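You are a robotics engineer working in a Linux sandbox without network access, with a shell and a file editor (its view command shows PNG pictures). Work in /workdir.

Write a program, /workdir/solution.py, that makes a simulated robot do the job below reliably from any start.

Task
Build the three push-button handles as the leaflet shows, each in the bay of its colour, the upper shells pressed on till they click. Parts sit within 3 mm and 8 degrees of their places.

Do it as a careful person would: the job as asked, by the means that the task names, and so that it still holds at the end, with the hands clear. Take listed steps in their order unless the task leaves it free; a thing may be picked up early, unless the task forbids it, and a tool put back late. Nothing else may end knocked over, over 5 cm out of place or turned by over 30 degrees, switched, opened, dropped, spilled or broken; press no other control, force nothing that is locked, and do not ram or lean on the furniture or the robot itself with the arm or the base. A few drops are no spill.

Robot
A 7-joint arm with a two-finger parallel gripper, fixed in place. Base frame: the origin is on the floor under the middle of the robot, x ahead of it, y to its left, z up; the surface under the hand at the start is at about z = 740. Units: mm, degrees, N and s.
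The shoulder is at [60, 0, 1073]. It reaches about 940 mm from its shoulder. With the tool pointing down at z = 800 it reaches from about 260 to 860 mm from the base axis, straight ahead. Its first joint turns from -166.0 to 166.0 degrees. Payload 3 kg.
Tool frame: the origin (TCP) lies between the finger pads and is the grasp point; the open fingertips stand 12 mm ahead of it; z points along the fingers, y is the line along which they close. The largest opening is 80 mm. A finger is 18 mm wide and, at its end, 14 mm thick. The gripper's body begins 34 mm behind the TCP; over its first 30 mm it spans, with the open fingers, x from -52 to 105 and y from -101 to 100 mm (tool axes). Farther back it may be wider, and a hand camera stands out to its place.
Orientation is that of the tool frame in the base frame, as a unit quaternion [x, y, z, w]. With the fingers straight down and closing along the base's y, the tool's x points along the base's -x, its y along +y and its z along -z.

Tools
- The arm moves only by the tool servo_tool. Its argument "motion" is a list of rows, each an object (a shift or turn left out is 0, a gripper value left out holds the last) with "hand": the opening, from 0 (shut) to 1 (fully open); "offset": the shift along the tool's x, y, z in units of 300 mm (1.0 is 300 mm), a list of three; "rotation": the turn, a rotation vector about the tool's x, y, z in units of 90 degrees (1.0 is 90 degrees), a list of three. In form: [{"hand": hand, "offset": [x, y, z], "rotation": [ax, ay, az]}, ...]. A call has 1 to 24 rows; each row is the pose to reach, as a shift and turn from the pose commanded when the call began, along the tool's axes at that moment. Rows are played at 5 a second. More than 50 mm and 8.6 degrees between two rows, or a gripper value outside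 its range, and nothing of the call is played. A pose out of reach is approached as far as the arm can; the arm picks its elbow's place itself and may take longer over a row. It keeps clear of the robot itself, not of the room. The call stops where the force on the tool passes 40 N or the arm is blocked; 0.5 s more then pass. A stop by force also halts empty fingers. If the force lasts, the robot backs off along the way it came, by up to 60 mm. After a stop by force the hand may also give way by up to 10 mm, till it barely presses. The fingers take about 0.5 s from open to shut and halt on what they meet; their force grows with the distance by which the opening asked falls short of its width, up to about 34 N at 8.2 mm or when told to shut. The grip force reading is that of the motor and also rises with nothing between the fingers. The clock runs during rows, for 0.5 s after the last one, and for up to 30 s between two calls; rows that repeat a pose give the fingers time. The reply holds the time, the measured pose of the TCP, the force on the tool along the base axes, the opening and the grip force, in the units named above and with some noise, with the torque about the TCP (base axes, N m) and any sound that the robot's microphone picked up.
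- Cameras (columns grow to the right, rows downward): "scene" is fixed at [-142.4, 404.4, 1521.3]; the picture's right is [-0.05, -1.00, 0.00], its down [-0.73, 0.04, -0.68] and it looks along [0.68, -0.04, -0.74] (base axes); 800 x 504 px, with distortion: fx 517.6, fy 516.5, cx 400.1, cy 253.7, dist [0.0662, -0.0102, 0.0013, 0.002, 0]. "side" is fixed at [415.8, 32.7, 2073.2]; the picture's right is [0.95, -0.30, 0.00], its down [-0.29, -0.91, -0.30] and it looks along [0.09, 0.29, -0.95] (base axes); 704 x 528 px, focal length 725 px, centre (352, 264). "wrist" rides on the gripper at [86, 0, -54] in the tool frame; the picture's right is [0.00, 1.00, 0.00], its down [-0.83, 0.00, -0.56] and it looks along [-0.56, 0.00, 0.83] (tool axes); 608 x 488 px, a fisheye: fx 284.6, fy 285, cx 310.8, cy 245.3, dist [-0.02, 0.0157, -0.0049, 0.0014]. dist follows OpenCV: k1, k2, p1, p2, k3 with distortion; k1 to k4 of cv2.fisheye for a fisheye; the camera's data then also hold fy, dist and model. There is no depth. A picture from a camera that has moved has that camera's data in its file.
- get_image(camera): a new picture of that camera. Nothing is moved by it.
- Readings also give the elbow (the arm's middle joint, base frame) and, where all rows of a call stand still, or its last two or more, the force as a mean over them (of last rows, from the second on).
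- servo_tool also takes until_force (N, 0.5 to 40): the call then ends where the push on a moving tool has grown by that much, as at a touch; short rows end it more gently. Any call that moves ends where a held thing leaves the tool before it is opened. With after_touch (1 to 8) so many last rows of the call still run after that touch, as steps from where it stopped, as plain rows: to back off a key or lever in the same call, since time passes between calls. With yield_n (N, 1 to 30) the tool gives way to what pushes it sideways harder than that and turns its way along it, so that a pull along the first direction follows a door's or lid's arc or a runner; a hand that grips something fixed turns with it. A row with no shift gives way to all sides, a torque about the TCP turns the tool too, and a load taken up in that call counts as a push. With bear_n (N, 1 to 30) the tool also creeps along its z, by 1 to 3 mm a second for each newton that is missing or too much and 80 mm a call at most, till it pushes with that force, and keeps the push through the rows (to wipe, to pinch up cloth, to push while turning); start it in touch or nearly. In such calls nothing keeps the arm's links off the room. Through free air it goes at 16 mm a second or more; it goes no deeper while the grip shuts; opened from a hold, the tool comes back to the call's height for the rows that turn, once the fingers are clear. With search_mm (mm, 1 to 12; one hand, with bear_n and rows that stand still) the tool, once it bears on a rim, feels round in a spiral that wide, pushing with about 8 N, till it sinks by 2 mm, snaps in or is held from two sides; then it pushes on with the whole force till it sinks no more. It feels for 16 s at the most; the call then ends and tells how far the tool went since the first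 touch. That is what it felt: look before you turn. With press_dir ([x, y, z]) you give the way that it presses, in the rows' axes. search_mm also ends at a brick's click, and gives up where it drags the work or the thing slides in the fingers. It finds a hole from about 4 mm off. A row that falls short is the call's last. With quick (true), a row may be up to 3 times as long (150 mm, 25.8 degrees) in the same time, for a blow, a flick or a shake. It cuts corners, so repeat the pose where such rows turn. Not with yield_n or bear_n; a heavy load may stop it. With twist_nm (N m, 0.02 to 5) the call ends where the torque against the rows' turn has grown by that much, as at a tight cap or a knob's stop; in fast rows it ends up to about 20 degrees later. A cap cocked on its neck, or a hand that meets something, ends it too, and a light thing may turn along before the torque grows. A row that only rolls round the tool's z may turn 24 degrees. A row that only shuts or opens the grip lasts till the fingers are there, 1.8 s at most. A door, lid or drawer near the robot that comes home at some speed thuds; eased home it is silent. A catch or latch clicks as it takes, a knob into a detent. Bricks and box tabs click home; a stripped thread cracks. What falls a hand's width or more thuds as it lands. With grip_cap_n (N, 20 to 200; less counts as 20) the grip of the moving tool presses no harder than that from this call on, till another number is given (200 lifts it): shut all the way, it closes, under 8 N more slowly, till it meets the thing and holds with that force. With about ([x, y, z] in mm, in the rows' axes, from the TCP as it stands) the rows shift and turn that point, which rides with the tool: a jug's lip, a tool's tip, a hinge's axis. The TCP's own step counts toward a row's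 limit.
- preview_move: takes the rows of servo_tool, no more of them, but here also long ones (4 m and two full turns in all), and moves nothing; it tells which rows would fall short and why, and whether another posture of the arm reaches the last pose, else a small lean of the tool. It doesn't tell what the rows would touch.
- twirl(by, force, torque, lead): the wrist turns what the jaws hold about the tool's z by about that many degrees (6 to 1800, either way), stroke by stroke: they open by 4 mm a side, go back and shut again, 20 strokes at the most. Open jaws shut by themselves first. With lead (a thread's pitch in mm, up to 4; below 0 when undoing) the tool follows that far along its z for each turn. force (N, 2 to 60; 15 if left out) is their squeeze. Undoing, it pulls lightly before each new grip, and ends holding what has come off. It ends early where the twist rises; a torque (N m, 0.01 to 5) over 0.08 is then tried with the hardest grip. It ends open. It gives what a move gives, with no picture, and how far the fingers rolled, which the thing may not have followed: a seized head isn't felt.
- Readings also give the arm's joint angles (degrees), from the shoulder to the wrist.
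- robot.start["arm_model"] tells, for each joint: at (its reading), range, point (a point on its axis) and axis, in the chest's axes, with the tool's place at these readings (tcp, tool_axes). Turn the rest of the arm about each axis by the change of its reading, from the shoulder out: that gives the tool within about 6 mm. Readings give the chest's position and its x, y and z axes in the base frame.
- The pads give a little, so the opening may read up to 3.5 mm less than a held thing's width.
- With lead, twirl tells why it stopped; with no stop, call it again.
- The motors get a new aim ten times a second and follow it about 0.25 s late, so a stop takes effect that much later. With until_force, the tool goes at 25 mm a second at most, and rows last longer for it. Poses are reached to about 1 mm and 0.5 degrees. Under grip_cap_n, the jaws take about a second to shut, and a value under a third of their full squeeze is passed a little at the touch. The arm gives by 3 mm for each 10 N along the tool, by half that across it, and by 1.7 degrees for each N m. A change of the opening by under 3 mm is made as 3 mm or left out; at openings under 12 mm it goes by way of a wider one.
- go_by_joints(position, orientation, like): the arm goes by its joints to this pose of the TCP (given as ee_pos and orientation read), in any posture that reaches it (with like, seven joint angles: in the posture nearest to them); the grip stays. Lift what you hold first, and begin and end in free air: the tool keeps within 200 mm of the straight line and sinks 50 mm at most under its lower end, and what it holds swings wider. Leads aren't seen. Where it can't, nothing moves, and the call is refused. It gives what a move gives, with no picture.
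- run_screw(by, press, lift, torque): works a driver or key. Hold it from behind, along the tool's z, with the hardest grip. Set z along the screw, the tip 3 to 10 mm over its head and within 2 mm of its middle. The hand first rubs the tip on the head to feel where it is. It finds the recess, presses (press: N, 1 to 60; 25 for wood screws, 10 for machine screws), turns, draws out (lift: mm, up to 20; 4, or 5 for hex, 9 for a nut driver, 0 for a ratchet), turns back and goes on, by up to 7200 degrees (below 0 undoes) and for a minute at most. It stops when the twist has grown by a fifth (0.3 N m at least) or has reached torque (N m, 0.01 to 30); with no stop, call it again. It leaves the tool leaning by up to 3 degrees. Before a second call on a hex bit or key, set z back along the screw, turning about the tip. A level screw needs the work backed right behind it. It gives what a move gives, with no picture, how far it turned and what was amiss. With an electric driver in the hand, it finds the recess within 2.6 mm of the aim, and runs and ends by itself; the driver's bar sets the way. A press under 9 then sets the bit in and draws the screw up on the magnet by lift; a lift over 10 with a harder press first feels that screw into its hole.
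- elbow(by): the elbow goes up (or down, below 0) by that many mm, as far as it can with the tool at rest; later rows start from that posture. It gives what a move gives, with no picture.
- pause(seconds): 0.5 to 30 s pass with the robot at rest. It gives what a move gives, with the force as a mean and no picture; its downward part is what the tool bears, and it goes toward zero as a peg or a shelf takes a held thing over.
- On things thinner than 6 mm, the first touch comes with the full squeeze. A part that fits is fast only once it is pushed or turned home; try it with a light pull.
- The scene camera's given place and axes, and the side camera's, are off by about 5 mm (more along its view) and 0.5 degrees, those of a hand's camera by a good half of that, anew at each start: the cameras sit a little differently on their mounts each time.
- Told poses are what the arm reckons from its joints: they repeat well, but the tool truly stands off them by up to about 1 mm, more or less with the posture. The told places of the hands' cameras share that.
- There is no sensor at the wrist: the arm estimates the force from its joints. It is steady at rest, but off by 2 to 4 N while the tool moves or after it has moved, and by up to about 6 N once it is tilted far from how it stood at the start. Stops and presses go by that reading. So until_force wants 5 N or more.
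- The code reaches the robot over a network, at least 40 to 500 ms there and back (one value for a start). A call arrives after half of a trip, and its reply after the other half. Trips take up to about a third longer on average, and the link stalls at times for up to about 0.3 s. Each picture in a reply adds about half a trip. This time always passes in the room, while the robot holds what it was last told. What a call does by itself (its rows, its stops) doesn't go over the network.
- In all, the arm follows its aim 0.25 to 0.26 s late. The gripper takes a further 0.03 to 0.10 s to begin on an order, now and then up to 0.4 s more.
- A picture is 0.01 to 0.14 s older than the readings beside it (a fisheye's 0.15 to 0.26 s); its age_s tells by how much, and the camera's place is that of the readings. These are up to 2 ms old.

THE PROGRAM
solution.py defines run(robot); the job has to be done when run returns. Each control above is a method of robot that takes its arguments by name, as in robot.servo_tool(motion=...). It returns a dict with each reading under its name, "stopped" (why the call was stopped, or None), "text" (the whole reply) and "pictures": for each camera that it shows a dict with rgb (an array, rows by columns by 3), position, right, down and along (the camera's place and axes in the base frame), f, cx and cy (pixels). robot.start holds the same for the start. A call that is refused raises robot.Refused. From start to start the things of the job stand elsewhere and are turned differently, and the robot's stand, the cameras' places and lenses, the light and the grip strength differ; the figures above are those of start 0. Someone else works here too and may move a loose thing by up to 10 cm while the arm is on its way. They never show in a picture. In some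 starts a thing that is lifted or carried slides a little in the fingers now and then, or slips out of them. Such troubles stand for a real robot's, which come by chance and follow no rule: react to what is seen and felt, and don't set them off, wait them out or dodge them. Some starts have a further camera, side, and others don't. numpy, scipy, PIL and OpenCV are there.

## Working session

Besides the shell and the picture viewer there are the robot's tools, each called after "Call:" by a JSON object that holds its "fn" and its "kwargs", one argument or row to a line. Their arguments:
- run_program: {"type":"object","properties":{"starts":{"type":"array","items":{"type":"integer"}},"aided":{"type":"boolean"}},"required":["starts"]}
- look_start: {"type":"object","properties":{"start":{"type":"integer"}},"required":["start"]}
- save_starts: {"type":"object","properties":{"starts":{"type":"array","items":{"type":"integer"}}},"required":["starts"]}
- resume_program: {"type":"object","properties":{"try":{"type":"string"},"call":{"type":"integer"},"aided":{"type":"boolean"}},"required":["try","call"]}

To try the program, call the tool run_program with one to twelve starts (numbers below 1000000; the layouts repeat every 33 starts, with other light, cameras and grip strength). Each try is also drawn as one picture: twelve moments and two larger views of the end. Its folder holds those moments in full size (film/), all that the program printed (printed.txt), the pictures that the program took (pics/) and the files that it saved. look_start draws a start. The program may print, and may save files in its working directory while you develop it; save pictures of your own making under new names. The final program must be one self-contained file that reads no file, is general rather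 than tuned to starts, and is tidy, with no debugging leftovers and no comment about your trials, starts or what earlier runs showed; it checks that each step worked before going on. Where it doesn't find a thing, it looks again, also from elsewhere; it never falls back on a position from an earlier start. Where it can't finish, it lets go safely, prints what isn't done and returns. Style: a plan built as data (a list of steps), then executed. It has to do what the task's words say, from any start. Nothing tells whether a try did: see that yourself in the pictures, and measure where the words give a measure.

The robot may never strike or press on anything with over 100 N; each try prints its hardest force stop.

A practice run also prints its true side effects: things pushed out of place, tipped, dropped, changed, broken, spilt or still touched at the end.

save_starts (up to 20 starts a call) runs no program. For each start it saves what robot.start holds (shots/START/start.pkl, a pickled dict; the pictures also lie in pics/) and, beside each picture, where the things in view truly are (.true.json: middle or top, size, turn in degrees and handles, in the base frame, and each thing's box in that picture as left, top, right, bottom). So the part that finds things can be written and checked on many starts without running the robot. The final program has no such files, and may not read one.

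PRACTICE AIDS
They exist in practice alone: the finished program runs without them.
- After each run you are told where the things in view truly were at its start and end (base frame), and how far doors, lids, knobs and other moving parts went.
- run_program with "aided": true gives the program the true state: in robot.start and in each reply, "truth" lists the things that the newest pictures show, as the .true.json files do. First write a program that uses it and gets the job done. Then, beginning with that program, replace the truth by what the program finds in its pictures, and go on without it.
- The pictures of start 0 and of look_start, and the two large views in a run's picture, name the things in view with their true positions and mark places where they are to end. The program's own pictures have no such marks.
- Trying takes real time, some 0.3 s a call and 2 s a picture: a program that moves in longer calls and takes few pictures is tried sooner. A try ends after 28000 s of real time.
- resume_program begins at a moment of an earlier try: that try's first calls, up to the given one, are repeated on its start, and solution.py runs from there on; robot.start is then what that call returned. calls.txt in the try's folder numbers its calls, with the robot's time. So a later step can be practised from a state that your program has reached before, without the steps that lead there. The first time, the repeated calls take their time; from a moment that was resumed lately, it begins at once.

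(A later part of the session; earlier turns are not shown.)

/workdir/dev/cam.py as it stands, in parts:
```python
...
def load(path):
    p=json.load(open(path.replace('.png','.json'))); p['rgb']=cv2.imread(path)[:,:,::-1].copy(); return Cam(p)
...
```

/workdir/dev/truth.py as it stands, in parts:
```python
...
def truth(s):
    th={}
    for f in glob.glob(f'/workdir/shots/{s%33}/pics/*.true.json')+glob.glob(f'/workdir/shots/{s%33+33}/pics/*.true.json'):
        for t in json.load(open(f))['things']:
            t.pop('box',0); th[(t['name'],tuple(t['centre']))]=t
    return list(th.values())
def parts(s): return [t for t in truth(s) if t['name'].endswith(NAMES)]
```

```bash
cd /workdir && ls -la . src dev runs && wc -l src/*.py dev/*.py && cat src/*.py
```

```text
.:
total 44
drwxr-xr-x  9 agent agent 4096 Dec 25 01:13 .
drwxr-xr-x 22 root  root  4096 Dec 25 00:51 ..
drwxr-xr-x  2 agent agent 4096 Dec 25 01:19 dev
drwxr-xr-x  2 agent agent 4096 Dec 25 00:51 pics
drwxr-xr-x  6 agent agent 4096 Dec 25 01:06 runs
drwxr-xr-x 42 agent agent 4096 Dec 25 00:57 shots
-rw-r--r--  1 agent agent 4114 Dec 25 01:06 solution.py
drwxr-xr-x  2 agent agent 4096 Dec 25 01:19 src
drwxr-xr-x  3 agent agent 4096 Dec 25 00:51 start0
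drwxr-xr-x  2 agent agent 4096 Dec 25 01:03 v

dev:
total 88
drwxr-xr-x 2 agent agent 4096 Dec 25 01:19 .
drwxr-xr-x 9 agent agent 4096 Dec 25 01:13 ..
-rw-r--r-- 1 agent agent 3324 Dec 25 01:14 cal16.pkl
-rw-r--r-- 1 agent agent 2032 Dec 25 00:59 cam.py
-rw-r--r-- 1 agent agent  832 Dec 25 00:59 e1.py
-rw-r--r-- 1 agent agent 1200 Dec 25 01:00 e2.py
-rw-r--r-- 1 agent agent 2439 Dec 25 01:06 e3.py
-rw-r--r-- 1 agent agent  925 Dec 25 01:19 k1.py
-rw-r--r-- 1 agent agent 1311 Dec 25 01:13 lib.py
-rw-r--r-- 1 agent agent 8764 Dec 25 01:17 low16.pkl
-rw-r--r-- 1 agent agent  371 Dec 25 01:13 m1.py
-rw-r--r-- 1 agent agent 1263 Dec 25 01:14 m2.py
-rw-r--r-- 1 agent agent 1014 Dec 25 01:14 m3.py
-rw-r--r-- 1 agent agent  564 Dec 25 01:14 m4.py
-rw-r--r-- 1 agent agent 1422 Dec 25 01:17 m5.py
-rw-r--r-- 1 agent agent 1135 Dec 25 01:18 m6.py
-rw-r--r-- 1 agent agent 2003 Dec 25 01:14 measure.py
-rw-r--r-- 1 agent agent 1675 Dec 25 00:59 mot.py
-rw-r--r-- 1 agent agent  815 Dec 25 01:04 orth.py
-rw-r--r-- 1 agent agent  468 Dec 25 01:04 truth.py

runs:
total 24
drwxr-xr-x 6 agent agent 4096 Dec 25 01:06 .
drwxr-xr-x 9 agent agent 4096 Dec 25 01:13 ..
drwxr-xr-x 3 agent agent 4096 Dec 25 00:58 003_start4
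drwxr-xr-x 4 agent agent 4096 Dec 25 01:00 004_start4
drwxr-xr-x 4 agent agent 4096 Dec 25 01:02 005_start4
drwxr-xr-x 4 agent agent 4096 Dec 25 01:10 006_start16

src:
total 36
drwxr-xr-x 2 agent agent 4096 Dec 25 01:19 .
drwxr-xr-x 9 agent agent 4096 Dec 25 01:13 ..
-rw-r--r-- 1 agent agent 1885 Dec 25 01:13 a_base.py
-rw-r--r-- 1 agent agent 3475 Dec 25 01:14 b_view.py
-rw-r--r-- 1 agent agent 4668 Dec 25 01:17 c_shape.py
-rw-r--r-- 1 agent agent 3789 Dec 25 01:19 d_models.py
-rw-r--r-- 1 agent agent 2356 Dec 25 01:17 e_fit.py
-rw-r--r-- 1 agent agent 2970 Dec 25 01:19 g_kin.py
   79 src/a_base.py
   73 src/b_view.py
  100 src/c_shape.py
   85 src/d_models.py
   38 src/e_fit.py
   56 src/g_kin.py
   41 dev/cam.py
   18 dev/e1.py
   28 dev/e2.py
   39 dev/e3.py
   11 dev/k1.py
   23 dev/lib.py
   10 dev/m1.py
   26 dev/m2.py
   18 dev/m3.py
    7 dev/m4.py
   26 dev/m5.py
   17 dev/m6.py
   35 dev/measure.py
   38 dev/mot.py
   16 dev/orth.py
    9 dev/truth.py
  793 total
import itertools
import math

import cv2
import numpy as np
from scipy import ndimage
from scipy.spatial import ConvexHull
from scipy.spatial.transform import Rotation

# ---------------------------------------------------------------- poses (4 x 4, mm)

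X, Y, Z = np.eye(3)


def pose(place=(0, 0, 0), axes=None):
    T = np.eye(4)
    T[:3, 3] = place
    if axes is not None:
        T[:3, :3] = axes
    return T


def shift(x, y, z):
    return pose((x, y, z))


def turn(axis, degrees):
    return pose(axes=cv2.Rodrigues(np.asarray(axis, float) * math.radians(degrees))[0])


def twist(v):
    """The pose for a shift v[:3] and a rotation vector v[3:] in radians."""
    return pose(v[:3], cv2.Rodrigues(np.array(v[3:6], float))[0])


def inv(T):
    return pose(-T[:3, :3].T @ T[:3, 3], T[:3, :3].T)


def apply(T, points):
    return np.asarray(points, float) @ T[:3, :3].T + T[:3, 3]


def rotvec(T):
    return Rotation.from_matrix(T[:3, :3]).as_rotvec()


def apart(A, B):
    """Distance (mm) and angle (degrees) between two poses."""
    cos = (np.sum(A[:3, :3] * B[:3, :3]) - 1) / 2
    return np.linalg.norm(A[:3, 3] - B[:3, 3]), math.degrees(math.acos(min(1.0, max(-1.0, cos))))


def unit(v):
    v = np.asarray(v, float)
    return v / (np.linalg.norm(v, axis=-1, keepdims=True) + 1e-12)


def heading(v):
    return math.degrees(math.atan2(v[1], v[0]))


def align(a, b):
    """The smallest turn that takes direction a to direction b."""
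    axis = np.cross(a, b)
    return turn(unit(axis), math.degrees(math.atan2(np.linalg.norm(axis), np.dot(a, b))))


def about(point, T):
    """T carried out about a point instead of the origin."""
    return pose(point) @ T @ pose(-np.asarray(point, float))


def tool_pose(reading):
    return pose(reading["ee_pos"], Rotation.from_quat(reading["orientation"]).as_matrix())


DOWN = pose(axes=np.diag([-1.0, 1.0, -1.0]))

# ---------------------------------------------------------------- pictures


class View:
    """One picture with its camera: projection, rays and sampling."""

    def __init__(self, picture, mount=None, gap=80.0):
        u, _, vt = np.linalg.svd(np.array([picture[k] for k in ("right", "down", "along")], float).T)
        self.told = pose(picture["position"], u @ vt)
        self.pose = self.told if mount is None else self.told @ mount
        self.focal = np.array([picture["f"], picture.get("fy", picture["f"])], float)
        self.centre = np.array([picture["cx"], picture["cy"]], float)
        self.fisheye = picture.get("model") == "fisheye"
        self.dist = np.array(picture.get("dist", np.zeros(5)), float)
        self.gap = gap
        self.image = cv2.GaussianBlur(np.asarray(picture["rgb"], np.float32), (0, 0), 0.6)
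        self.usable = np.ones(self.image.shape[:2], np.uint8)
        level = cv2.GaussianBlur(self.image.mean(2), (0, 0), 1.5)[..., None] + 30
        gx, gy = (cv2.Scharr(self.image, cv2.CV_32F, *d) / (32 * level) for d in ((1, 0), (0, 1)))
        self.tensor = np.stack([(gx * gx).mean(2), (gx * gy).mean(2), (gy * gy).mean(2)], -1)

    @property
    def eye(self):
        return self.pose[:3, 3]

    def lens(self, q):
        """Pixels of points given in the camera's own frame."""
        k = self.dist
        if self.fisheye:
            r = np.hypot(q[..., 0], q[..., 1]) + 1e-9
            t = np.arctan2(r, q[..., 2])
            s = t * t
            flat = q[..., :2] * (t * (1 + s * (k[0] + s * (k[1] + s * (k[2] + s * k[3])))) / r)[..., None]
        else:
            flat = np.clip(q[..., :2] / np.maximum(q[..., 2:], 1e-3), -1.5, 1.5)
            x, y = flat[..., 0], flat[..., 1]
            s = x * x + y * y
            g = 1 + s * (k[0] + s * (k[1] + s * k[4]))
            flat = np.stack([x * g + 2 * k[2] * x * y + k[3] * (s + 2 * x * x),
                             y * g + k[2] * (s + 2 * y * y) + 2 * k[3] * x * y], -1)
        return flat * self.focal + self.centre

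    def project(self, points):
        return self.lens((np.asarray(points, float) - self.eye) @ self.pose[:3, :3])

    def rays(self, pixels):
        pixels = np.asarray(pixels, float)
        flat = (pixels - self.centre) / self.focal
        for _ in range(6):
            if self.fisheye:
                t = np.linalg.norm(flat, axis=-1, keepdims=True) + 1e-9
                q = np.concatenate([flat * np.sin(t) / t, np.cos(t)], -1)
            else:
                q = np.concatenate([flat, np.ones_like(flat[..., :1])], -1)
            flat = flat + (pixels - self.lens(q)) / self.focal
        return unit(q) @ self.pose[:3, :3].T

    def on_level(self, pixels, z):
        d = self.rays(pixels)
        return self.eye + d * ((z - self.eye[2]) / d[..., 2])[..., None]

    def sample(self, pixels, layer=None, how=cv2.INTER_LINEAR):
        """Values of the picture (or of a layer of its size) at any array of pixels."""
        layer = self.image if layer is None else layer
        flat = np.asarray(pixels, np.float32).reshape(-1, 2)
        grid = np.zeros((len(flat) // 512 + 1, 512, 2), np.float32)
        grid.reshape(-1, 2)[:len(flat)] = flat
        values = cv2.remap(layer, grid, None, how).reshape((-1,) + layer.shape[2:])
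        return values[:len(flat)].reshape(np.shape(pixels)[:-1] + layer.shape[2:])

    def shows(self, pixels):
        return self.sample(pixels, self.usable, cv2.INTER_NEAREST) > 0

# ---------------------------------------------------------------- shapes made of convex pieces


def box(xs, ys, zs):
    return np.array(list(itertools.product(xs, ys, zs)), float)


def ring(radius, z, x=0.0, n=24):
    a = np.arange(n) * 2 * np.pi / n
    return np.c_[x + radius * np.cos(a), radius * np.sin(a), np.full(n, float(z))]


def rounded(half_x, half_y, radius, z, n=6):
    """The outline of a rectangle with round corners."""
    out = []
    for k, (sx, sy) in enumerate(((1, 1), (-1, 1), (-1, -1), (1, -1))):
        a = (k + np.linspace(0, 1, n)) * np.pi / 2
        out.append(np.c_[sx * (half_x - radius) + radius * np.cos(a),
                         sy * (half_y - radius) + radius * np.sin(a), np.full(n, float(z))])
    return np.vstack(out)


def loop(points):
    return list(zip(points, np.roll(points, -1, 0)))


class Solid:
    """A union of convex pieces, each given by its corner points."""

    def __init__(self, pieces):
        self.hulls = [ConvexHull(p) for p in pieces]
        self.corners = np.vstack([h.points[h.vertices] for h in self.hulls])
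        planes = [h.equations[np.unique(h.equations.round(4), axis=0, return_index=True)[1]] for h in self.hulls]
        self.planes = np.vstack(planes)
        self.first = np.cumsum([0] + [len(p) for p in planes[:-1]])
        self.low, self.high = self.corners.min(0), self.corners.max(0)
        self.middle = (self.low + self.high) / 2
        self.radius = np.linalg.norm(self.corners - self.middle, axis=1).max()

    def depths(self, points):
        """For each point and piece, about how far outside the piece it lies."""
        return np.maximum.reduceat(points @ self.planes[:, :3].T + self.planes[:, 3], self.first, axis=1)

    def distance(self, points):
        return self.depths(points).min(1)

    def hides(self, points, eye, grow=-0.08):
        """Whether the solid lies between each point and the eye."""
        start = points @ self.planes[:, :3].T + self.planes[:, 3] - grow
        slope = (eye - points) @ self.planes[:, :3].T
        slope[np.abs(slope) < 1e-9] = 1e-9
        t = -start / slope
        enter = np.maximum.reduceat(np.where(slope < 0, t, 0), self.first, axis=1)
        leave = np.minimum.reduceat(np.where(slope > 0, t, 1), self.first, axis=1)
        return (np.maximum(enter, 0) < np.minimum(leave, 1)).any(1)


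class Shape(Solid):
    """A solid with points along its edges and along lines drawn on it.

    lines: (segments, the direction they show from); skip: tells which edge points to leave out;
    screens: simpler pieces that stand for the solid in hiding things.
    """

    def __init__(self, pieces, lines=(), step=1.5, skip=None, screens=None):
        super().__init__(pieces)
        self.screen = Solid(screens) if screens else self
        edges = [(a, b, n, n, -1) for segments, n in lines for a, b in segments]
        for owner, h in enumerate(self.hulls):
            for i, corner in itertools.product(range(len(h.simplices)), range(3)):
                j = h.neighbors[i, corner]
                if j > i and h.equations[i, :3] @ h.equations[j, :3] < 0.9999:
                    a, b = h.points[np.delete(h.simplices[i], corner)]
                    edges.append((a, b, h.equations[i, :3], h.equations[j, :3], owner))
        rows = []
        for number, (a, b, n1, n2, owner) in enumerate(edges):
            a, b = np.asarray(a, float), np.asarray(b, float)
            length = np.linalg.norm(b - a)
            n = max(1, round(length / step))
            rows += [np.r_[a + (b - a) * (k + 0.5) / n, (b - a) / length, n1, n2, length / n, owner, number]
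                     for k in range(n)]
        rows = np.array(rows)
        buried = self.depths(rows[:, :3]) < 0.02
        buried[np.arange(len(rows)), rows[:, 13].astype(int)] = False
        drop = buried.any(1) | (skip(rows[:, :3]) if skip else False)
        rows = rows[(rows[:, 13] < 0) | ~drop]
        self.points, self.along, self.left, self.right = (rows[:, i:i + 3] for i in (0, 3, 6, 9))
        self.length, self.edge = rows[:, 12], rows[:, 14].astype(int)
        self.sharp = np.sum(self.left * self.right, 1) < 0.6
        self.sharp[rows[:, 13] < 0] = True

    def seen(self, eye):
        """The edge points that show from there, and which of them lie on the outline."""
        sight = unit(eye - self.points)
        a, b = np.einsum("ij,ij->i", sight, self.left), np.einsum("ij,ij->i", sight, self.right)
        outline = a * b < 0
        index = np.flatnonzero(outline | (self.sharp & (np.minimum(a, b) > 0.15)))
        index = index[~self.screen.hides(self.points[index], eye)]
        return index, outline[index]

# ---------------------------------------------------------------- the kit
# Each part's frame is that of the finished handle: x away from the colour label, z up.

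COLOURS = ("red", "yellow", "teal")
BAY_Y = {"red": 62.0, "yellow": 0.0, "teal": -62.0}
PLATE = 8.0


def rectangle(xs, ys, z):
    return loop(np.array([(xs[0], ys[0], z), (xs[1], ys[0], z), (xs[1], ys[1], z), (xs[0], ys[1], z)], float))


def shell_skin(height):
    """A shell's outside with its round back at z = 0."""
    insets = [(6 - 6 * math.sin(a), 6 - 6 * math.cos(a)) for a in np.radians((0, 25, 47, 68, 90))]
    return np.vstack([rounded(39 - d, 17 - d, 11 - d, z) for d, z in insets + [(0, height)]])


def shell_walls(z0, z1):
    return ([box((-32, 32), (14.2 * s, 16.8 * s), (z0, z1)) for s in (1, -1)]
            + [box((36.2, 38.8), (-11, 11), (z0, z1))]
            + [box((-38.8, -36.2), (6.5 * s, 11 * s), (z0, z1)) for s in (1, -1)])


def inner_rim(z):
    return [(a, b) for a, b in loop(rounded(36, 14, 8, z)) if a[0] + b[0] > -71.9]


def in_notch(points):
    return (points[:, 0] < -38) & (np.abs(points[:, 1]) < 6.3)


def lower_shell():
    ribs = [((x + d, 7.2 * s, 12), (x + d, 13.5 * s, 12)) for x in (-28.5, -8.5) for d in (-1.1, 1.1) for s in (1, -1)]
    ribs += [((x + d, -6, 9.2), (x + d, 6, 9.2)) for x in (-29, -9, -37.5) for d in (-1.5, 1.5)]
    ribs += [((-38.9, 6.3 * s, 15), (-36, 6.3 * s, 15)) for s in (1, -1)]
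    pocket = [((23.5, -11, 11.6), (23.5, 11, 11.6)), ((21.4, -8, 12.4), (21.4, 8, 12.4))]
    for s in (1, -1):
        pocket += [((4, y * s, z), (20, y * s, z)) for y, z in ((9.4, 12.4), (11.5, 11.5))]
        pocket += [((x, 4.5 * s, z), (x, 11 * s, z)) for x, z in ((0.5, 11.5), (2.6, 12.2))]
    eye = np.vstack([ring(4.5, z, 41.5, 12) for z in (6, 10)])
    return Shape([shell_skin(15), eye], [(inner_rim(15) + ribs + pocket, Z)], step=2,
                 skip=lambda p: in_notch(p) & (p[:, 2] > 9),
                 screens=shell_walls(4, 14.9) + [box((-35, 35), (-13, 13), (1, 4)), box((-38.8, -36), (-7, 7), (4, 8.9))])


def upper_shell():
    skin = shell_skin(15) * (1, 1, -1) + (0, 0, 15)
    lip = np.vstack([rounded(35, 13.5, 8, z, 3) for z in (-3, 1)])
    notch = [((-39, -6.3, 6.3), (-39, 6.3, 6.3))] + [((-39, 6.3 * s, 0), (-39, 6.3 * s, 6.3)) for s in (1, -1)]
    hole = loop(ring(7.9, 15, 12))
    return Shape([skin, lip], [(hole, Z), (notch, -X)], step=2, screens=[skin],
                 skip=lambda p: (in_notch(p) & (p[:, 2] < 6)) | (p[:, 2] < -0.1))


def socket():
    return Shape([box((-18, 18), (-6, 6), (-6, 6)), box((-14, -11), (-9, 9), (-9, 9))])


def catch():
    mouth = rectangle((-4.2, 4.2), (-4.2, 4.2), 19)
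    foot = rectangle((-3.2, 3.2), (-3.2, 3.2), 0)
    return Shape([box((-8, 8), (-8, 8), (0, 19)), box((-13.4, -7), (-2.8, 2.8), (0, 11.7))], [(mouth, Z), (foot, -Z)])


def button():
    return Shape([np.vstack([ring(r, z) for r, z in rings]) for rings in (
        ((2, 0), (2.8, 1), (2.8, 9)), ((9.5, 8), (9.5, 10.5)), ((7, 9), (7, 18.5), (5.5, 20)))])


def jig():
    pieces, labels = [box((-62, 62), (-100, 100), (-PLATE, 0))], []
    wall = ((0, 0), (0, 8), (1.2, 10.2), (4, 10.2), (4, 0))
    for y in BAY_Y.values():
        labels += rectangle((-58.5, -46.5), (y - 16, y + 16), 0.3)
        pieces.append([(-39.5 - d, y + w, z) for d, z in wall for w in (-18, 18)])
        for s in (1, -1):
            pieces += [[(e * x, y + s * (17.5 + d), z) for d, z in wall for x in (17.7, 42.5)] for e in (1, -1)]
            pieces.append([(39.5 + d, y + s * w, z) for d, z in wall for w in (6, 18)])
    return Shape(pieces, [(labels, Z)], step=2.5, skip=lambda p: p[:, 2] < -1)


SHAPES = {"lower": lower_shell(), "socket": socket(), "catch": catch(), "button": button(), "upper": upper_shell()}
JIG = jig()

# ---------------------------------------------------------------- fitting shapes to the edges in pictures


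class Match:
    """The edges of a shape at pose T, each paired with the likeliest edge of the picture."""

    def __init__(self, view, shape, T, reach, blockers=()):
        index, outline = shape.seen(apply(inv(T), view.eye))
        points = apply(T, shape.points[index])
        pixels = view.project(points)
        keep = view.shows(pixels)
        for other, where in blockers:
            back = inv(where)
            keep &= ~other.screen.hides(apply(back, points), apply(back, view.eye), 0.3)
        self.index, self.outline, self.points, pixels = index[keep], outline[keep], points[keep], pixels[keep]
        slopes = (view.project(self.points[:, None] + 0.1 * np.eye(3)) - pixels[:, None]) / 0.1
        tangent = np.einsum("ni,nij->nj", shape.along[self.index] @ T[:3, :3].T, slopes)
        self.length = np.linalg.norm(tangent, axis=1) * shape.length[self.index]
        n = unit(tangent[:, ::-1] * (1, -1))
        self.slope = np.einsum("nij,nj->ni", slopes, n)
        steps = np.arange(-math.ceil(reach) - 1, math.ceil(reach) + 2)
        tensor = view.sample(pixels[:, None] + steps[:, None] * n[:, None], view.tensor)
        across = np.einsum("nsk,nk->ns", tensor, np.c_[n[:, 0] ** 2, 2 * n[:, 0] * n[:, 1], n[:, 1] ** 2])
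        straight = (across / (tensor[..., 0] + tensor[..., 2] + 1e-7))[:, 1:-1]
        g = np.sqrt(np.maximum(across, 0))
        before, here, after = g[:, :-2], g[:, 1:-1], g[:, 2:]
        offset = steps[1:-1] + np.clip((after - before) / (2 * (2 * here - before - after) + 1e-7), -0.5, 0.5)
        quality = ((here >= before) & (here > after)) * straight ** 2 * here ** 2 / (here ** 2 + 0.018 ** 2)
        best = (quality * here ** 0.35 * np.exp(-(offset / reach) ** 2)).argmax(1)
        rows = np.arange(len(best))
        self.offset, self.quality = offset[rows, best], quality[rows, best]
        self.weight = self.length * self.quality / (1 + (self.offset / (0.4 * reach)) ** 2) ** 1.5
        self.hit = self.quality * np.exp(-0.5 * (self.offset / 0.8) ** 2)

    def rows(self, T):
        """How the offsets change when the shape shifts along and turns about the axes of T."""
        return np.c_[self.slope @ T[:3, :3], np.cross(self.points - T[:3, 3], self.slope) @ T[:3, :3]]

# ---------------------------------------------------------------- the arm's joints


class Kinematics:
    """The arm's links for any joint angles, and joint angles with the elbow up for any tool pose."""

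    def __init__(self, start):
        model = start["arm_model"]
        chest = pose(start["chest position"], np.array(start["chest axes"], float).T)
        self.at = np.radians(model["at"])
        self.range = np.radians(model["range"])
        self.axes = unit(np.array(model["axis"]) @ chest[:3, :3].T)
        self.points = apply(chest, model["point"])
        self.tool = tool_pose(start)
        self.cross = np.cross(np.eye(3)[None], self.axes[:, None])
        self.shoulder = self.points[0]

    def chain(self, q):
        """For postures q (n x 7, radians): the joints' points and axes, and the tool's poses."""
        angle = (q - self.at)[..., None, None]
        turns = np.eye(3) + np.sin(angle) * self.cross + (1 - np.cos(angle)) * (self.cross @ self.cross)
        R, t = np.tile(np.eye(3), (len(q), 1, 1)), np.zeros((len(q), 3))
        points, axes = np.empty((len(q), 7, 3)), np.empty((len(q), 7, 3))
        for j in range(7):
            points[:, j], axes[:, j] = R @ self.points[j] + t, R @ self.axes[j]
            R = R @ turns[:, j]
            t = points[:, j] - R @ self.points[j]
        T = np.tile(np.eye(4), (len(q), 1, 1))
        T[:, :3, :3], T[:, :3, 3] = R @ self.tool[:3, :3], R @ self.tool[:3, 3] + t
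        return points, axes, T

    def solve(self, goals):
        """Postures for tool poses, and whether each one reaches its pose."""
        goals = np.asarray(goals).reshape(-1, 4, 4)
        out = goals[:, :3, 3] - 200 * goals[:, :3, 2] - self.shoulder
        q = np.tile(np.radians([0.0, 30, 0, 100, 0, 50, 0]), (len(goals), 1))
        q[:, 0] = np.arctan2(out[:, 1], out[:, 0])
        rest = self.chain(q)[2][:, :3, :3].transpose(0, 2, 1) @ goals[:, :3, :3]
        roll = np.arctan2(rest[:, 1, 0] - rest[:, 0, 1], rest[:, 0, 0] + rest[:, 1, 1])
        middle = self.range[6].mean()
        q[:, 6] = (roll - middle + np.pi) % (2 * np.pi) - np.pi + middle
        low, high = self.range[:, 0] + 0.06, self.range[:, 1] - 0.06
        low[3] = math.radians(31)
        free = [0, 1, 3, 4, 5, 6]
        for step in range(21):
            points, axes, T = self.chain(q)
            error = np.c_[goals[:, :3, 3] - T[:, :3, 3],
                          200 * Rotation.from_matrix(goals[:, :3, :3] @ T[:, :3, :3].transpose(0, 2, 1)).as_rotvec()]
            if step == 20 or np.abs(error).max() < 0.02:
                break
            J = np.concatenate([np.cross(axes, T[:, None, :3, 3] - points), 200 * axes], 2)[:, free]
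            move = np.linalg.solve(J @ J.transpose(0, 2, 1) + 30 * np.eye(6), J @ error[..., None])[..., 0]
            q[:, free] += move / np.maximum(1, np.abs(move).max(1, keepdims=True) / 0.5)
            q = np.clip(q, low, high)
        return q, np.abs(error).max(1) < 0.5
```

```bash
cd /workdir && cat dev/lib.py dev/measure.py dev/mot.py dev/truth.py dev/e3.py
```

```text
import glob,pickle,json,sys,time
sys.path.insert(0,'/workdir/dev')
for _f in sorted(glob.glob('/workdir/src/*.py')):
    exec(compile(open(_f).read(),_f,'exec'))
np.set_printoptions(precision=2,suppress=True,linewidth=170)
def loadpic(path):
    p=json.load(open(path.replace('.png','.json'))); p['rgb']=cv2.imread(path)[:,:,::-1].copy(); return p
def overlay(v,items,centre=None,half=80,k=4,flip=True,dots=True):
    c=v.project(centre if centre is not None else apply(items[0][1],items[0][0].middle))
    M=np.array([[k,0,k*(half-c[0])],[0,k,k*(half-c[1])]],float)
    if flip: M=np.array([[-k,0,k*(half+c[0])],[0,-k,k*(half+c[1])]],float)
    n=int(2*half*k)
    im=cv2.warpAffine(np.clip(v.image,0,255).astype(np.uint8)[:,:,::-1],M,(n,n),flags=cv2.INTER_CUBIC)
    if dots:
      for (sh,T),col in zip(items,itertools.cycle([(0,255,0),(255,0,255),(255,255,0)])):
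        i,o=sh.seen(apply(inv(T),v.eye)); uv=v.project(apply(T,sh.points[i]))@M[:,:2].T+M[:,2]
        for q in uv:
            if np.abs(q).max()<1e4: cv2.circle(im,(int(q[0]*8),int(q[1]*8)),7,col,-1,cv2.LINE_AA,3)
    return im
def sheet(ims,cols,path='/workdir/v/a.png'):
    ims=list(ims)
    while len(ims)%cols: ims.append(np.zeros_like(ims[0]))
    cv2.imwrite(path,np.vstack([np.hstack(ims[i:i+cols]) for i in range(0,len(ims),cols)]))
from lib import *
def joint(V,items,mount,reaches,cal=True,perview=False):
    # items: list of [shape,T,view indices]
    for reach in reaches:
        n=6+6*len(items); H=np.eye(n)*1e-3; b=np.zeros(n)
        if not cal: H[:6,:6]+=np.eye(6)*1e14
        for v in V: v.pose=v.told@mount
        for k,(sh,T,idx) in enumerate(items):
            for i in idx:
                m=Match(V[i],sh,T,reach); J=np.zeros((len(m.offset),n)); J[:,:6]=-m.rows(V[i].pose); J[:,6+6*k:12+6*k]=m.rows(T)
                H+=J.T@(J*m.weight[:,None]); b+=J.T@(m.weight*m.offset)
        d=np.linalg.solve(H,b); mount=mount@twist(d[:6])
        for k,it in enumerate(items): it[1]=it[1]@twist(d[6+6*k:12+6*k])
    for v in V: v.pose=v.told@mount
    return mount
def perview(v,sh,T,reaches=(2,1.5,1.5,1.2),prior=1.):
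    P0=v.pose.copy(); x=np.zeros(6)
    for reach in reaches:
        m=Match(v,sh,T,reach); J=-m.rows(v.pose); W=np.diag([1,1,1,3e5,3e5,3e5])*prior
        x=x+np.linalg.solve(J.T@(J*m.weight[:,None])+W,J.T@(m.weight*m.offset)-W@x); v.pose=P0@twist(x)
    return v.eye-P0[:3,3],np.degrees(P0[:3,:3]@x[3:]),(m.hit*m.length).sum()/m.length.sum()
def edges(V,sh,T,reach=2.,minlen=3,sel=None):
    acc={}
    for v in V:
        m=Match(v,sh,T,reach); g=m.slope@T[:3,:3]
        for e in np.unique(sh.edge[m.index]):
            k=sh.edge[m.index]==e; a=acc.setdefault(e,[np.zeros((3,3)),np.zeros(3),0,0])
            a[0]+=g[k].T@(g[k]*m.weight[k,None]); a[1]+=g[k].T@(m.weight[k]*m.offset[k]); a[2]+=m.weight[k].sum(); a[3]+=m.length[k].sum()
    for e,a in sorted(acc.items()):
        k=sh.edge==e
        if sh.length[k].sum()>=minlen and a[2]>15 and (sel is None or sel(sh.points[k].mean(0))):
            print(sh.points[k].mean(0),'xyz'[np.abs(sh.along[k][0]).argmax()],'d',np.linalg.solve(a[0]+np.eye(3)*3,a[1]),'q %.2f w %d'%(a[2]/a[3],a[2]))
def handmask(v):
    v.usable[:]=1; v.usable[305:,:]=0; v.usable[305:430,235:385]=1
    yy,xx=np.mgrid[:488,:608]; v.usable[np.hypot(xx-311,yy-245)>295]=0
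import numpy as np, math
from scipy.spatial.transform import Rotation as Rot
def Rz(a): return Rot.from_euler('z',a,degrees=True).as_matrix()
def Ry(a): return Rot.from_euler('y',a,degrees=True).as_matrix()
def Rx(a): return Rot.from_euler('x',a,degrees=True).as_matrix()
DOWN=np.diag([-1.,1,-1])
class Arm:
    def __init__(s,robot):
        s.robot=robot; s.take(robot.start)
    def take(s,r):
        s.r=r
        if 'ee_pos' in r:
            s.p=np.array(r['ee_pos'],float); s.R=Rot.from_quat(r['orientation']).as_matrix()
        return r
    def rows(s,way,step=45,turn=8,hand=None):
        rows=[]; p0,R0=s.p,s.R
        for p,R in way:
            p=np.array(p,float); rv=Rot.from_matrix(R0.T@R).as_rotvec()
            n=max(1,math.ceil(np.linalg.norm(p-p0)/step),math.ceil(np.degrees(np.linalg.norm(rv))/turn))
            for k in range(1,n+1):
                rows.append((p0+(p-p0)*k/n,R0@Rot.from_rotvec(rv*k/n).as_matrix()))
            p0,R0=p,R
        return rows
    def play(s,rows,hand=None,**kw):
        m=[]
        for p,R in rows:
            row={'offset':(s.R.T@(p-s.p)/300).tolist(),'rotation':(Rot.from_matrix(s.R.T@R).as_rotvec()/(np.pi/2)).tolist()}
            if hand is not None: row['hand']=hand
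            m.append(row)
        return s.take(s.robot.servo_tool(motion=m,**kw))
    def go(s,way,hand=None,step=45,turn=8,**kw):
        rows=s.rows(way,step,turn)
        while rows:
            r=s.play(rows[:24],hand,**kw); rows=rows[24:]
            if r['stopped']: print('STOP',r['stopped']); break
        return r
    def err(s,p,R):
        return np.round(s.p-p,2),np.round(np.degrees(Rot.from_matrix(s.R@R.T).as_rotvec()),2)
import json,glob,numpy as np
NAMES=('lower shell','upper shell','shaft socket','white catch','push button')
def truth(s):
    th={}
    for f in glob.glob(f'/workdir/shots/{s%33}/pics/*.true.json')+glob.glob(f'/workdir/shots/{s%33+33}/pics/*.true.json'):
        for t in json.load(open(f))['things']:
            t.pop('box',0); th[(t['name'],tuple(t['centre']))]=t
    return list(th.values())
def parts(s): return [t for t in truth(s) if t['name'].endswith(NAMES)]
import pickle
def run(robot):
    a=Arm(robot); log=[]
    def snap(tag,cam='wrist'):
        r=robot.get_image(camera=cam); log.append((tag,{k:v for k,v in a.r.items() if k!='pictures'},r['pictures'][cam]))
    def view(tag,c,yaw,tilt,dist,look):
        c=np.array(c,float); R=Rz(yaw)@Ry(-tilt)@DOWN
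        d=Rz(yaw)@np.array([np.sin(np.radians(look)),0,-np.cos(np.radians(look))])
        p=c-d*dist-R@np.array([86,0,-54]); p[2]=max(p[2],790)
        a.go([(p,R)]); a.take(robot.pause(seconds=0.5)); snap(tag)
    J=(648,-69,748)
    for yaw in (-90,-45,0,45,90): view('jig',J,yaw,0,190,15)
    for yaw,t in ((90,20),(0,25),(-90,20),(-90,-15),(0,-15)): view('jig',J,yaw,t,200,t+20)
    for y in (-129,-69,-9):
        view('jig',(620,y,748),0,0,105,10); view('jig',(690,y,748),0,20,110,45)
    for yaw in (-100,100): view('jig',J,yaw,20,130,55)
    for tag,c in [('lower',(474,-38,750)),('button',(508,92,750)),('upper',(683,134,758)),('lying',(544,-187,750)),('socket',(479,-296,748)),('catch',(419,-371,750)),('cups',(575,-289,752))]:
        for yaw,t,d,l in ((-90,0,95,5),(-60,25,115,62),(0,25,115,62),(0,0,95,5),(80,25,115,62)):
            view(tag,c,yaw,t,d,l)
    a.go([((480,-150,900),DOWN)])
    for h in (1,0.75,0.5,0.25,0.0):
        a.play([(a.p,a.R)]*5,hand=h); print(h,a.r['finger_gap'],a.r['gripper_force']); snap('finger')
    rng=np.random.default_rng(0)
    for k in range(14):
        d=rng.normal(size=3)*(0.4 if k<7 else 5); p=a.p.copy(); R=a.R
        a.play([(p+d,R)]); e1=a.err(p+d,R); a.take(robot.pause(seconds=0.5)); print(d.round(2),*e1,*a.err(p+d,R),a.r['wrist_force'])
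    a.go([((500,0,1000),DOWN)],hand=1)
    for r,t in [(790,0),(800,0),(820,10),(830,10),(845,20),(855,20),(865,30),(875,30),(875,40),(885,40),(885,50)]:
        p=np.array([60+r,0,755.]); R=Ry(-t)@DOWN
        row={'offset':(a.R.T@(p-a.p)/300).tolist(),'rotation':(Rot.from_matrix(a.R.T@R).as_rotvec()/(np.pi/2)).tolist()}
        q=robot.preview_move(motion=[row]); print(r,t,q)
    sc=robot.start['pictures']['scene']; c=sc['position']+sc['along']*420
    z=-sc['right']; y=sc['along']
    for y in (sc['along'],sc['down']):
        R=np.c_[np.cross(y,z),y,z]
        try:
            a.take(robot.go_by_joints(position=(c+z*60).tolist(),orientation=Rot.from_matrix(R).as_quat().tolist())); a.take(robot.pause(seconds=0.5)); snap('hand','scene')
        except robot.Refused as e: print(e)
    pickle.dump(log,open('log.pkl','wb'))
```

```bash
cd /workdir && ls start0/pics shots/5/pics && cat start0/pics/000_wrist.json && python3 -c "
import sys; sys.path.insert(0,'dev')
from truth import *
for t in truth(0): print(t)
import pickle
s=pickle.load(open('shots/0/start.pkl','rb')); print(s.keys()); print(s['arm_model']); print(s['text'])
"; ls runs/006_start16 runs/006_start16/film
```

```text
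shots/5/pics:
000_scene.json
000_scene.png
000_scene.true.json
000_side.json
000_side.png
000_side.true.json
000_wrist.json
000_wrist.png
000_wrist.true.json

start0/pics:
000_scene.json
000_scene.png
000_side.json
000_side.png
000_wrist.json
000_wrist.png
{"position": [302.1, 155.2, 1136.7], "right": [-0.0009, 1.0, -0.0012], "down": [0.8273, 0.0013, 0.5619], "along": [0.5619, -0.0005, -0.8273], "f": 284.6, "cx": 310.8, "cy": 245.3, "fy": 285.0, "dist": [-0.02, 0.0157, -0.0049, 0.0014], "model": "fisheye", "age_s": 0.196}{'name': 'red lower shell', 'centre': [454.0, 350.0, 747.0], 'size': [34.0, 85.0, 15.0], 'yaw': 175.0, 'tilt': 0, 'foot_top_z': [740.0, 755.0]}
{'name': 'metal shaft socket', 'centre': [473.0, 581.0, 754.0], 'size': [18.0, 36.0, 18.0], 'yaw': -99.0, 'tilt': 19, 'foot_top_z': [739.0, 769.0]}
{'name': 'white catch', 'centre': [550.0, 578.0, 749.0], 'size': [16.0, 22.0, 19.0], 'yaw': 93.0, 'tilt': 0, 'foot_top_z': [740.0, 759.0]}
{'name': 'black push button', 'centre': [569.0, 248.0, 750.0], 'size': [19.0, 19.0, 20.0], 'yaw': -113.0, 'tilt': 0, 'foot_top_z': [740.0, 760.0]}
{'name': 'yellow lower shell', 'centre': [350.0, 384.0, 747.0], 'size': [34.0, 85.0, 15.0], 'yaw': 137.0, 'tilt': 0, 'foot_top_z': [740.0, 755.0]}
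{'name': 'metal shaft socket', 'centre': [630.0, 174.0, 748.0], 'size': [18.0, 36.0, 18.0], 'yaw': 5.0, 'tilt': 6, 'foot_top_z': [737.0, 759.0]}
{'name': 'white catch', 'centre': [782.0, 217.0, 749.0], 'size': [16.0, 22.0, 19.0], 'yaw': 107.0, 'tilt': 0, 'foot_top_z': [740.0, 759.0]}
{'name': 'black push button', 'centre': [697.0, 489.0, 750.0], 'size': [19.0, 19.0, 20.0], 'yaw': 101.0, 'tilt': 0, 'foot_top_z': [740.0, 760.0]}
{'name': 'teal lower shell', 'centre': [264.0, 642.0, 756.0], 'size': [34.0, 85.0, 15.0], 'yaw': 118.0, 'tilt': 0, 'foot_top_z': [749.0, 764.0]}
{'name': 'metal shaft socket', 'centre': [801.0, 366.0, 748.0], 'size': [18.0, 36.0, 18.0], 'yaw': -150.0, 'tilt': 6, 'foot_top_z': [737.0, 759.0]}
{'name': 'white catch', 'centre': [634.0, 504.0, 749.0], 'size': [16.0, 22.0, 19.0], 'yaw': 52.0, 'tilt': 0, 'foot_top_z': [740.0, 759.0]}
{'name': 'black push button', 'centre': [498.0, 478.0, 758.0], 'size': [19.0, 19.0, 20.0], 'yaw': -4.0, 'tilt': 0, 'foot_top_z': [748.0, 768.0]}
{'name': 'red upper shell', 'centre': [385.0, 631.0, 758.0], 'size': [34.0, 78.0, 18.0], 'yaw': -137.0, 'tilt': 0, 'foot_top_z': [749.0, 767.0]}
{'name': 'yellow upper shell', 'centre': [216.0, 477.0, 749.0], 'size': [34.0, 78.0, 18.0], 'yaw': -131.0, 'tilt': 0, 'foot_top_z': [740.0, 758.0]}
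{'name': 'teal upper shell', 'centre': [520.0, 652.0, 753.0], 'size': [34.0, 78.0, 18.0], 'yaw': 133.0, 'tilt': 21, 'foot_top_z': [738.0, 768.0]}
{'name': 'button board', 'centre': [665.0, 325.0, 749.0], 'size': [160.0, 220.0, 19.0], 'yaw': -45.0, 'tilt': 0, 'foot_top_z': [740.0, 759.0]}
dict_keys(['stopped', 'text', 'time_s', 'ee_pos', 'orientation', 'wrist_force', 'moment', 'finger_gap', 'gripper_force', 'joint angles', 'elbow', 'chest position', 'chest axes', 'pictures', 'arm_model'])
{'at': [23.38, -33.59, 1.74, 149.35, 1.0, 64.3, 24.41], 'range': [[-164.0, 164.0], [-99.0, 99.0], [-164.0, 164.0], [6.0, 174.0], [-164.0, 164.0], [-33.0, 179.0], [-209.0, 119.0]], 'point': [[60.0, 0.0, 0.0], [60.0, 0.0, 0.0], [-100.5, -69.4, 263.2], [-38.4, -39.8, 308.9], [308.6, 119.1, 216.2], [308.6, 119.1, 216.2], [388.7, 155.3, 109.1]], 'axis': [[0.0, 0.0, 1.0], [-0.3969, 0.9179, 0.0], [-0.5078, -0.2196, 0.833], [-0.4199, 0.9074, -0.0168], [0.8204, 0.3716, -0.4347], [-0.4131, 0.9107, -0.001], [-0.0007, -0.0014, -1.0]], 'slides': [False, False, False, False, False, False, False], 'tcp': [388.6, 155.1, 9.1], 'tool_axes': [[-1.0, 0.0002, 0.0007], [0.0002, 1.0, -0.0014], [-0.0007, -0.0014, -1.0]]}
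time_s: 0.0
ee_pos: [388.3, 155.2, 1082.0]
orientation: [0.0, 1.0, -0.001, 0.0]
wrist_force: [0.0, 0.0, 0.0]
moment: [0.0, 0.0, 0.0]
finger_gap: 80.1
gripper_force: 0.0
joint angles: [23.4, -33.6, 1.7, 149.3, 1.0, 64.3, 24.4]
elbow: [-38.0, -40.1, 1381.9]
chest position: [-0.0, 0.0, 1073.0]
chest axes: [[1.0, 0.0, 0.0], [0.0, 1.0, 0.0], [0.0, 0.0, 1.0]]
runs/006_start16:
calls.txt
film
film.png
log.pkl
pics
printed.txt
solution.py

runs/006_start16/film:
00_0s.png
01_18s.png
02_34s.png
03_54s.png
04_75s.png
05_94s.png
06_120s.png
07_142s.png
08_169s.png
09_200s.png
10_235s.png
11_251s.png
```

View /workdir/start0/pics/000_scene.png

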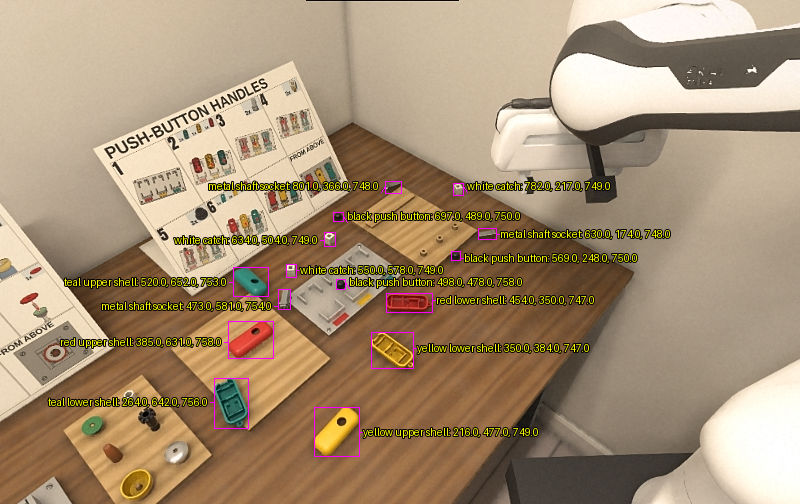

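View /workdir/start0/pics/000_wrist.png

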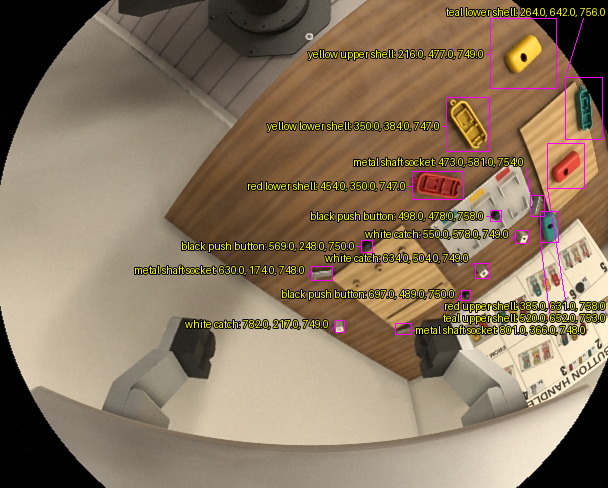

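```bash
cd /workdir && python3 -c "
import sys; sys.path.insert(0,'dev')
from truth import *
import numpy as np
for s in range(33):
    P=parts(s)
    o=[]
    for t in P:
        c=t['centre']; r=np.hypot(c[0]-60,c[1])
        f=''
        if t['tilt']>8: f+=' T%d'%t['tilt']
        if r>795: f+=' R%d'%r
        if np.hypot(c[0],c[1])<330: f+=' N%d'%np.hypot(c[0],c[1])
        if f: o.append(t['name'].split()[-1][:4]+('' if 'shell' not in t['name'] else t['name'].split()[1][0])+f)
    print(s,len(P),'; '.join(o))
"; ls v | head -50
```

```text
0 15 sock T19; butt R803; sock R826; shelu T21 R797
1 15 shell T14; sock T21; sock R819
2 15 shell T37 R805; sock R807; sock R829; butt T47; butt R848
3 15 sock R849; shell T12; catc T90; sock R884; shelu T13
4 15 shell T10; catc T90; sock T24
5 16 sock T90; shelu T19; shelu T21; shelu T19
6 15 shell T11; shelu R830
7 15 catc R882; butt T107; catc T90; shelu R823; shelu R835
8 15 shell T16; sock T14; sock T10; sock T10; butt R800; shelu T21; shelu T21 R812
9 15 shell T31; sock R809; butt T107; butt R819
10 15 butt R842; shelu R813; shelu T14; shelu T16
11 15 butt R831; sock T23; sock T24; shelu T21
12 15 shell T26; sock T90; butt T176
13 15 sock T22
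14 15 shell T14; catc R851
15 15 shell T9; sock R819; catc T90
16 15 sock T14; shell T24; butt T107; shell T12
17 15 butt R842; shelu T21
18 15 catc R832; butt R847; shell T27
19 15 shell T25
20 15 catc T90 R807; shell T11; butt R829; shelu R806
21 15 shell T10; shell T30
22 15 sock T22; butt R837; sock R860; catc R802; butt T107; shelu T18; shelu R876
23 15 butt T107; shell T25; sock T90
24 15 butt T107; butt T107
25 15 shell R804; butt T180; sock T31; butt R808; shelu T16; shelu T19
26 15 catc R867; butt T107; sock T24 R822; catc T90; sock T41; shelu R862
27 15 shelu T19
28 15 sock T90; sock T16; catc T90
29 15 catc R825; butt R837; sock R805; shelu T12; shelu T15
30 15 shell T14; sock T15
31 15 catc T30; sock T90
32 15 sock T12; sock T16; catc R865; shelu T21
a.png
b.png
c.png
scene0.png
scene1.png
scene2.png
scene3.png
scene4.png
```

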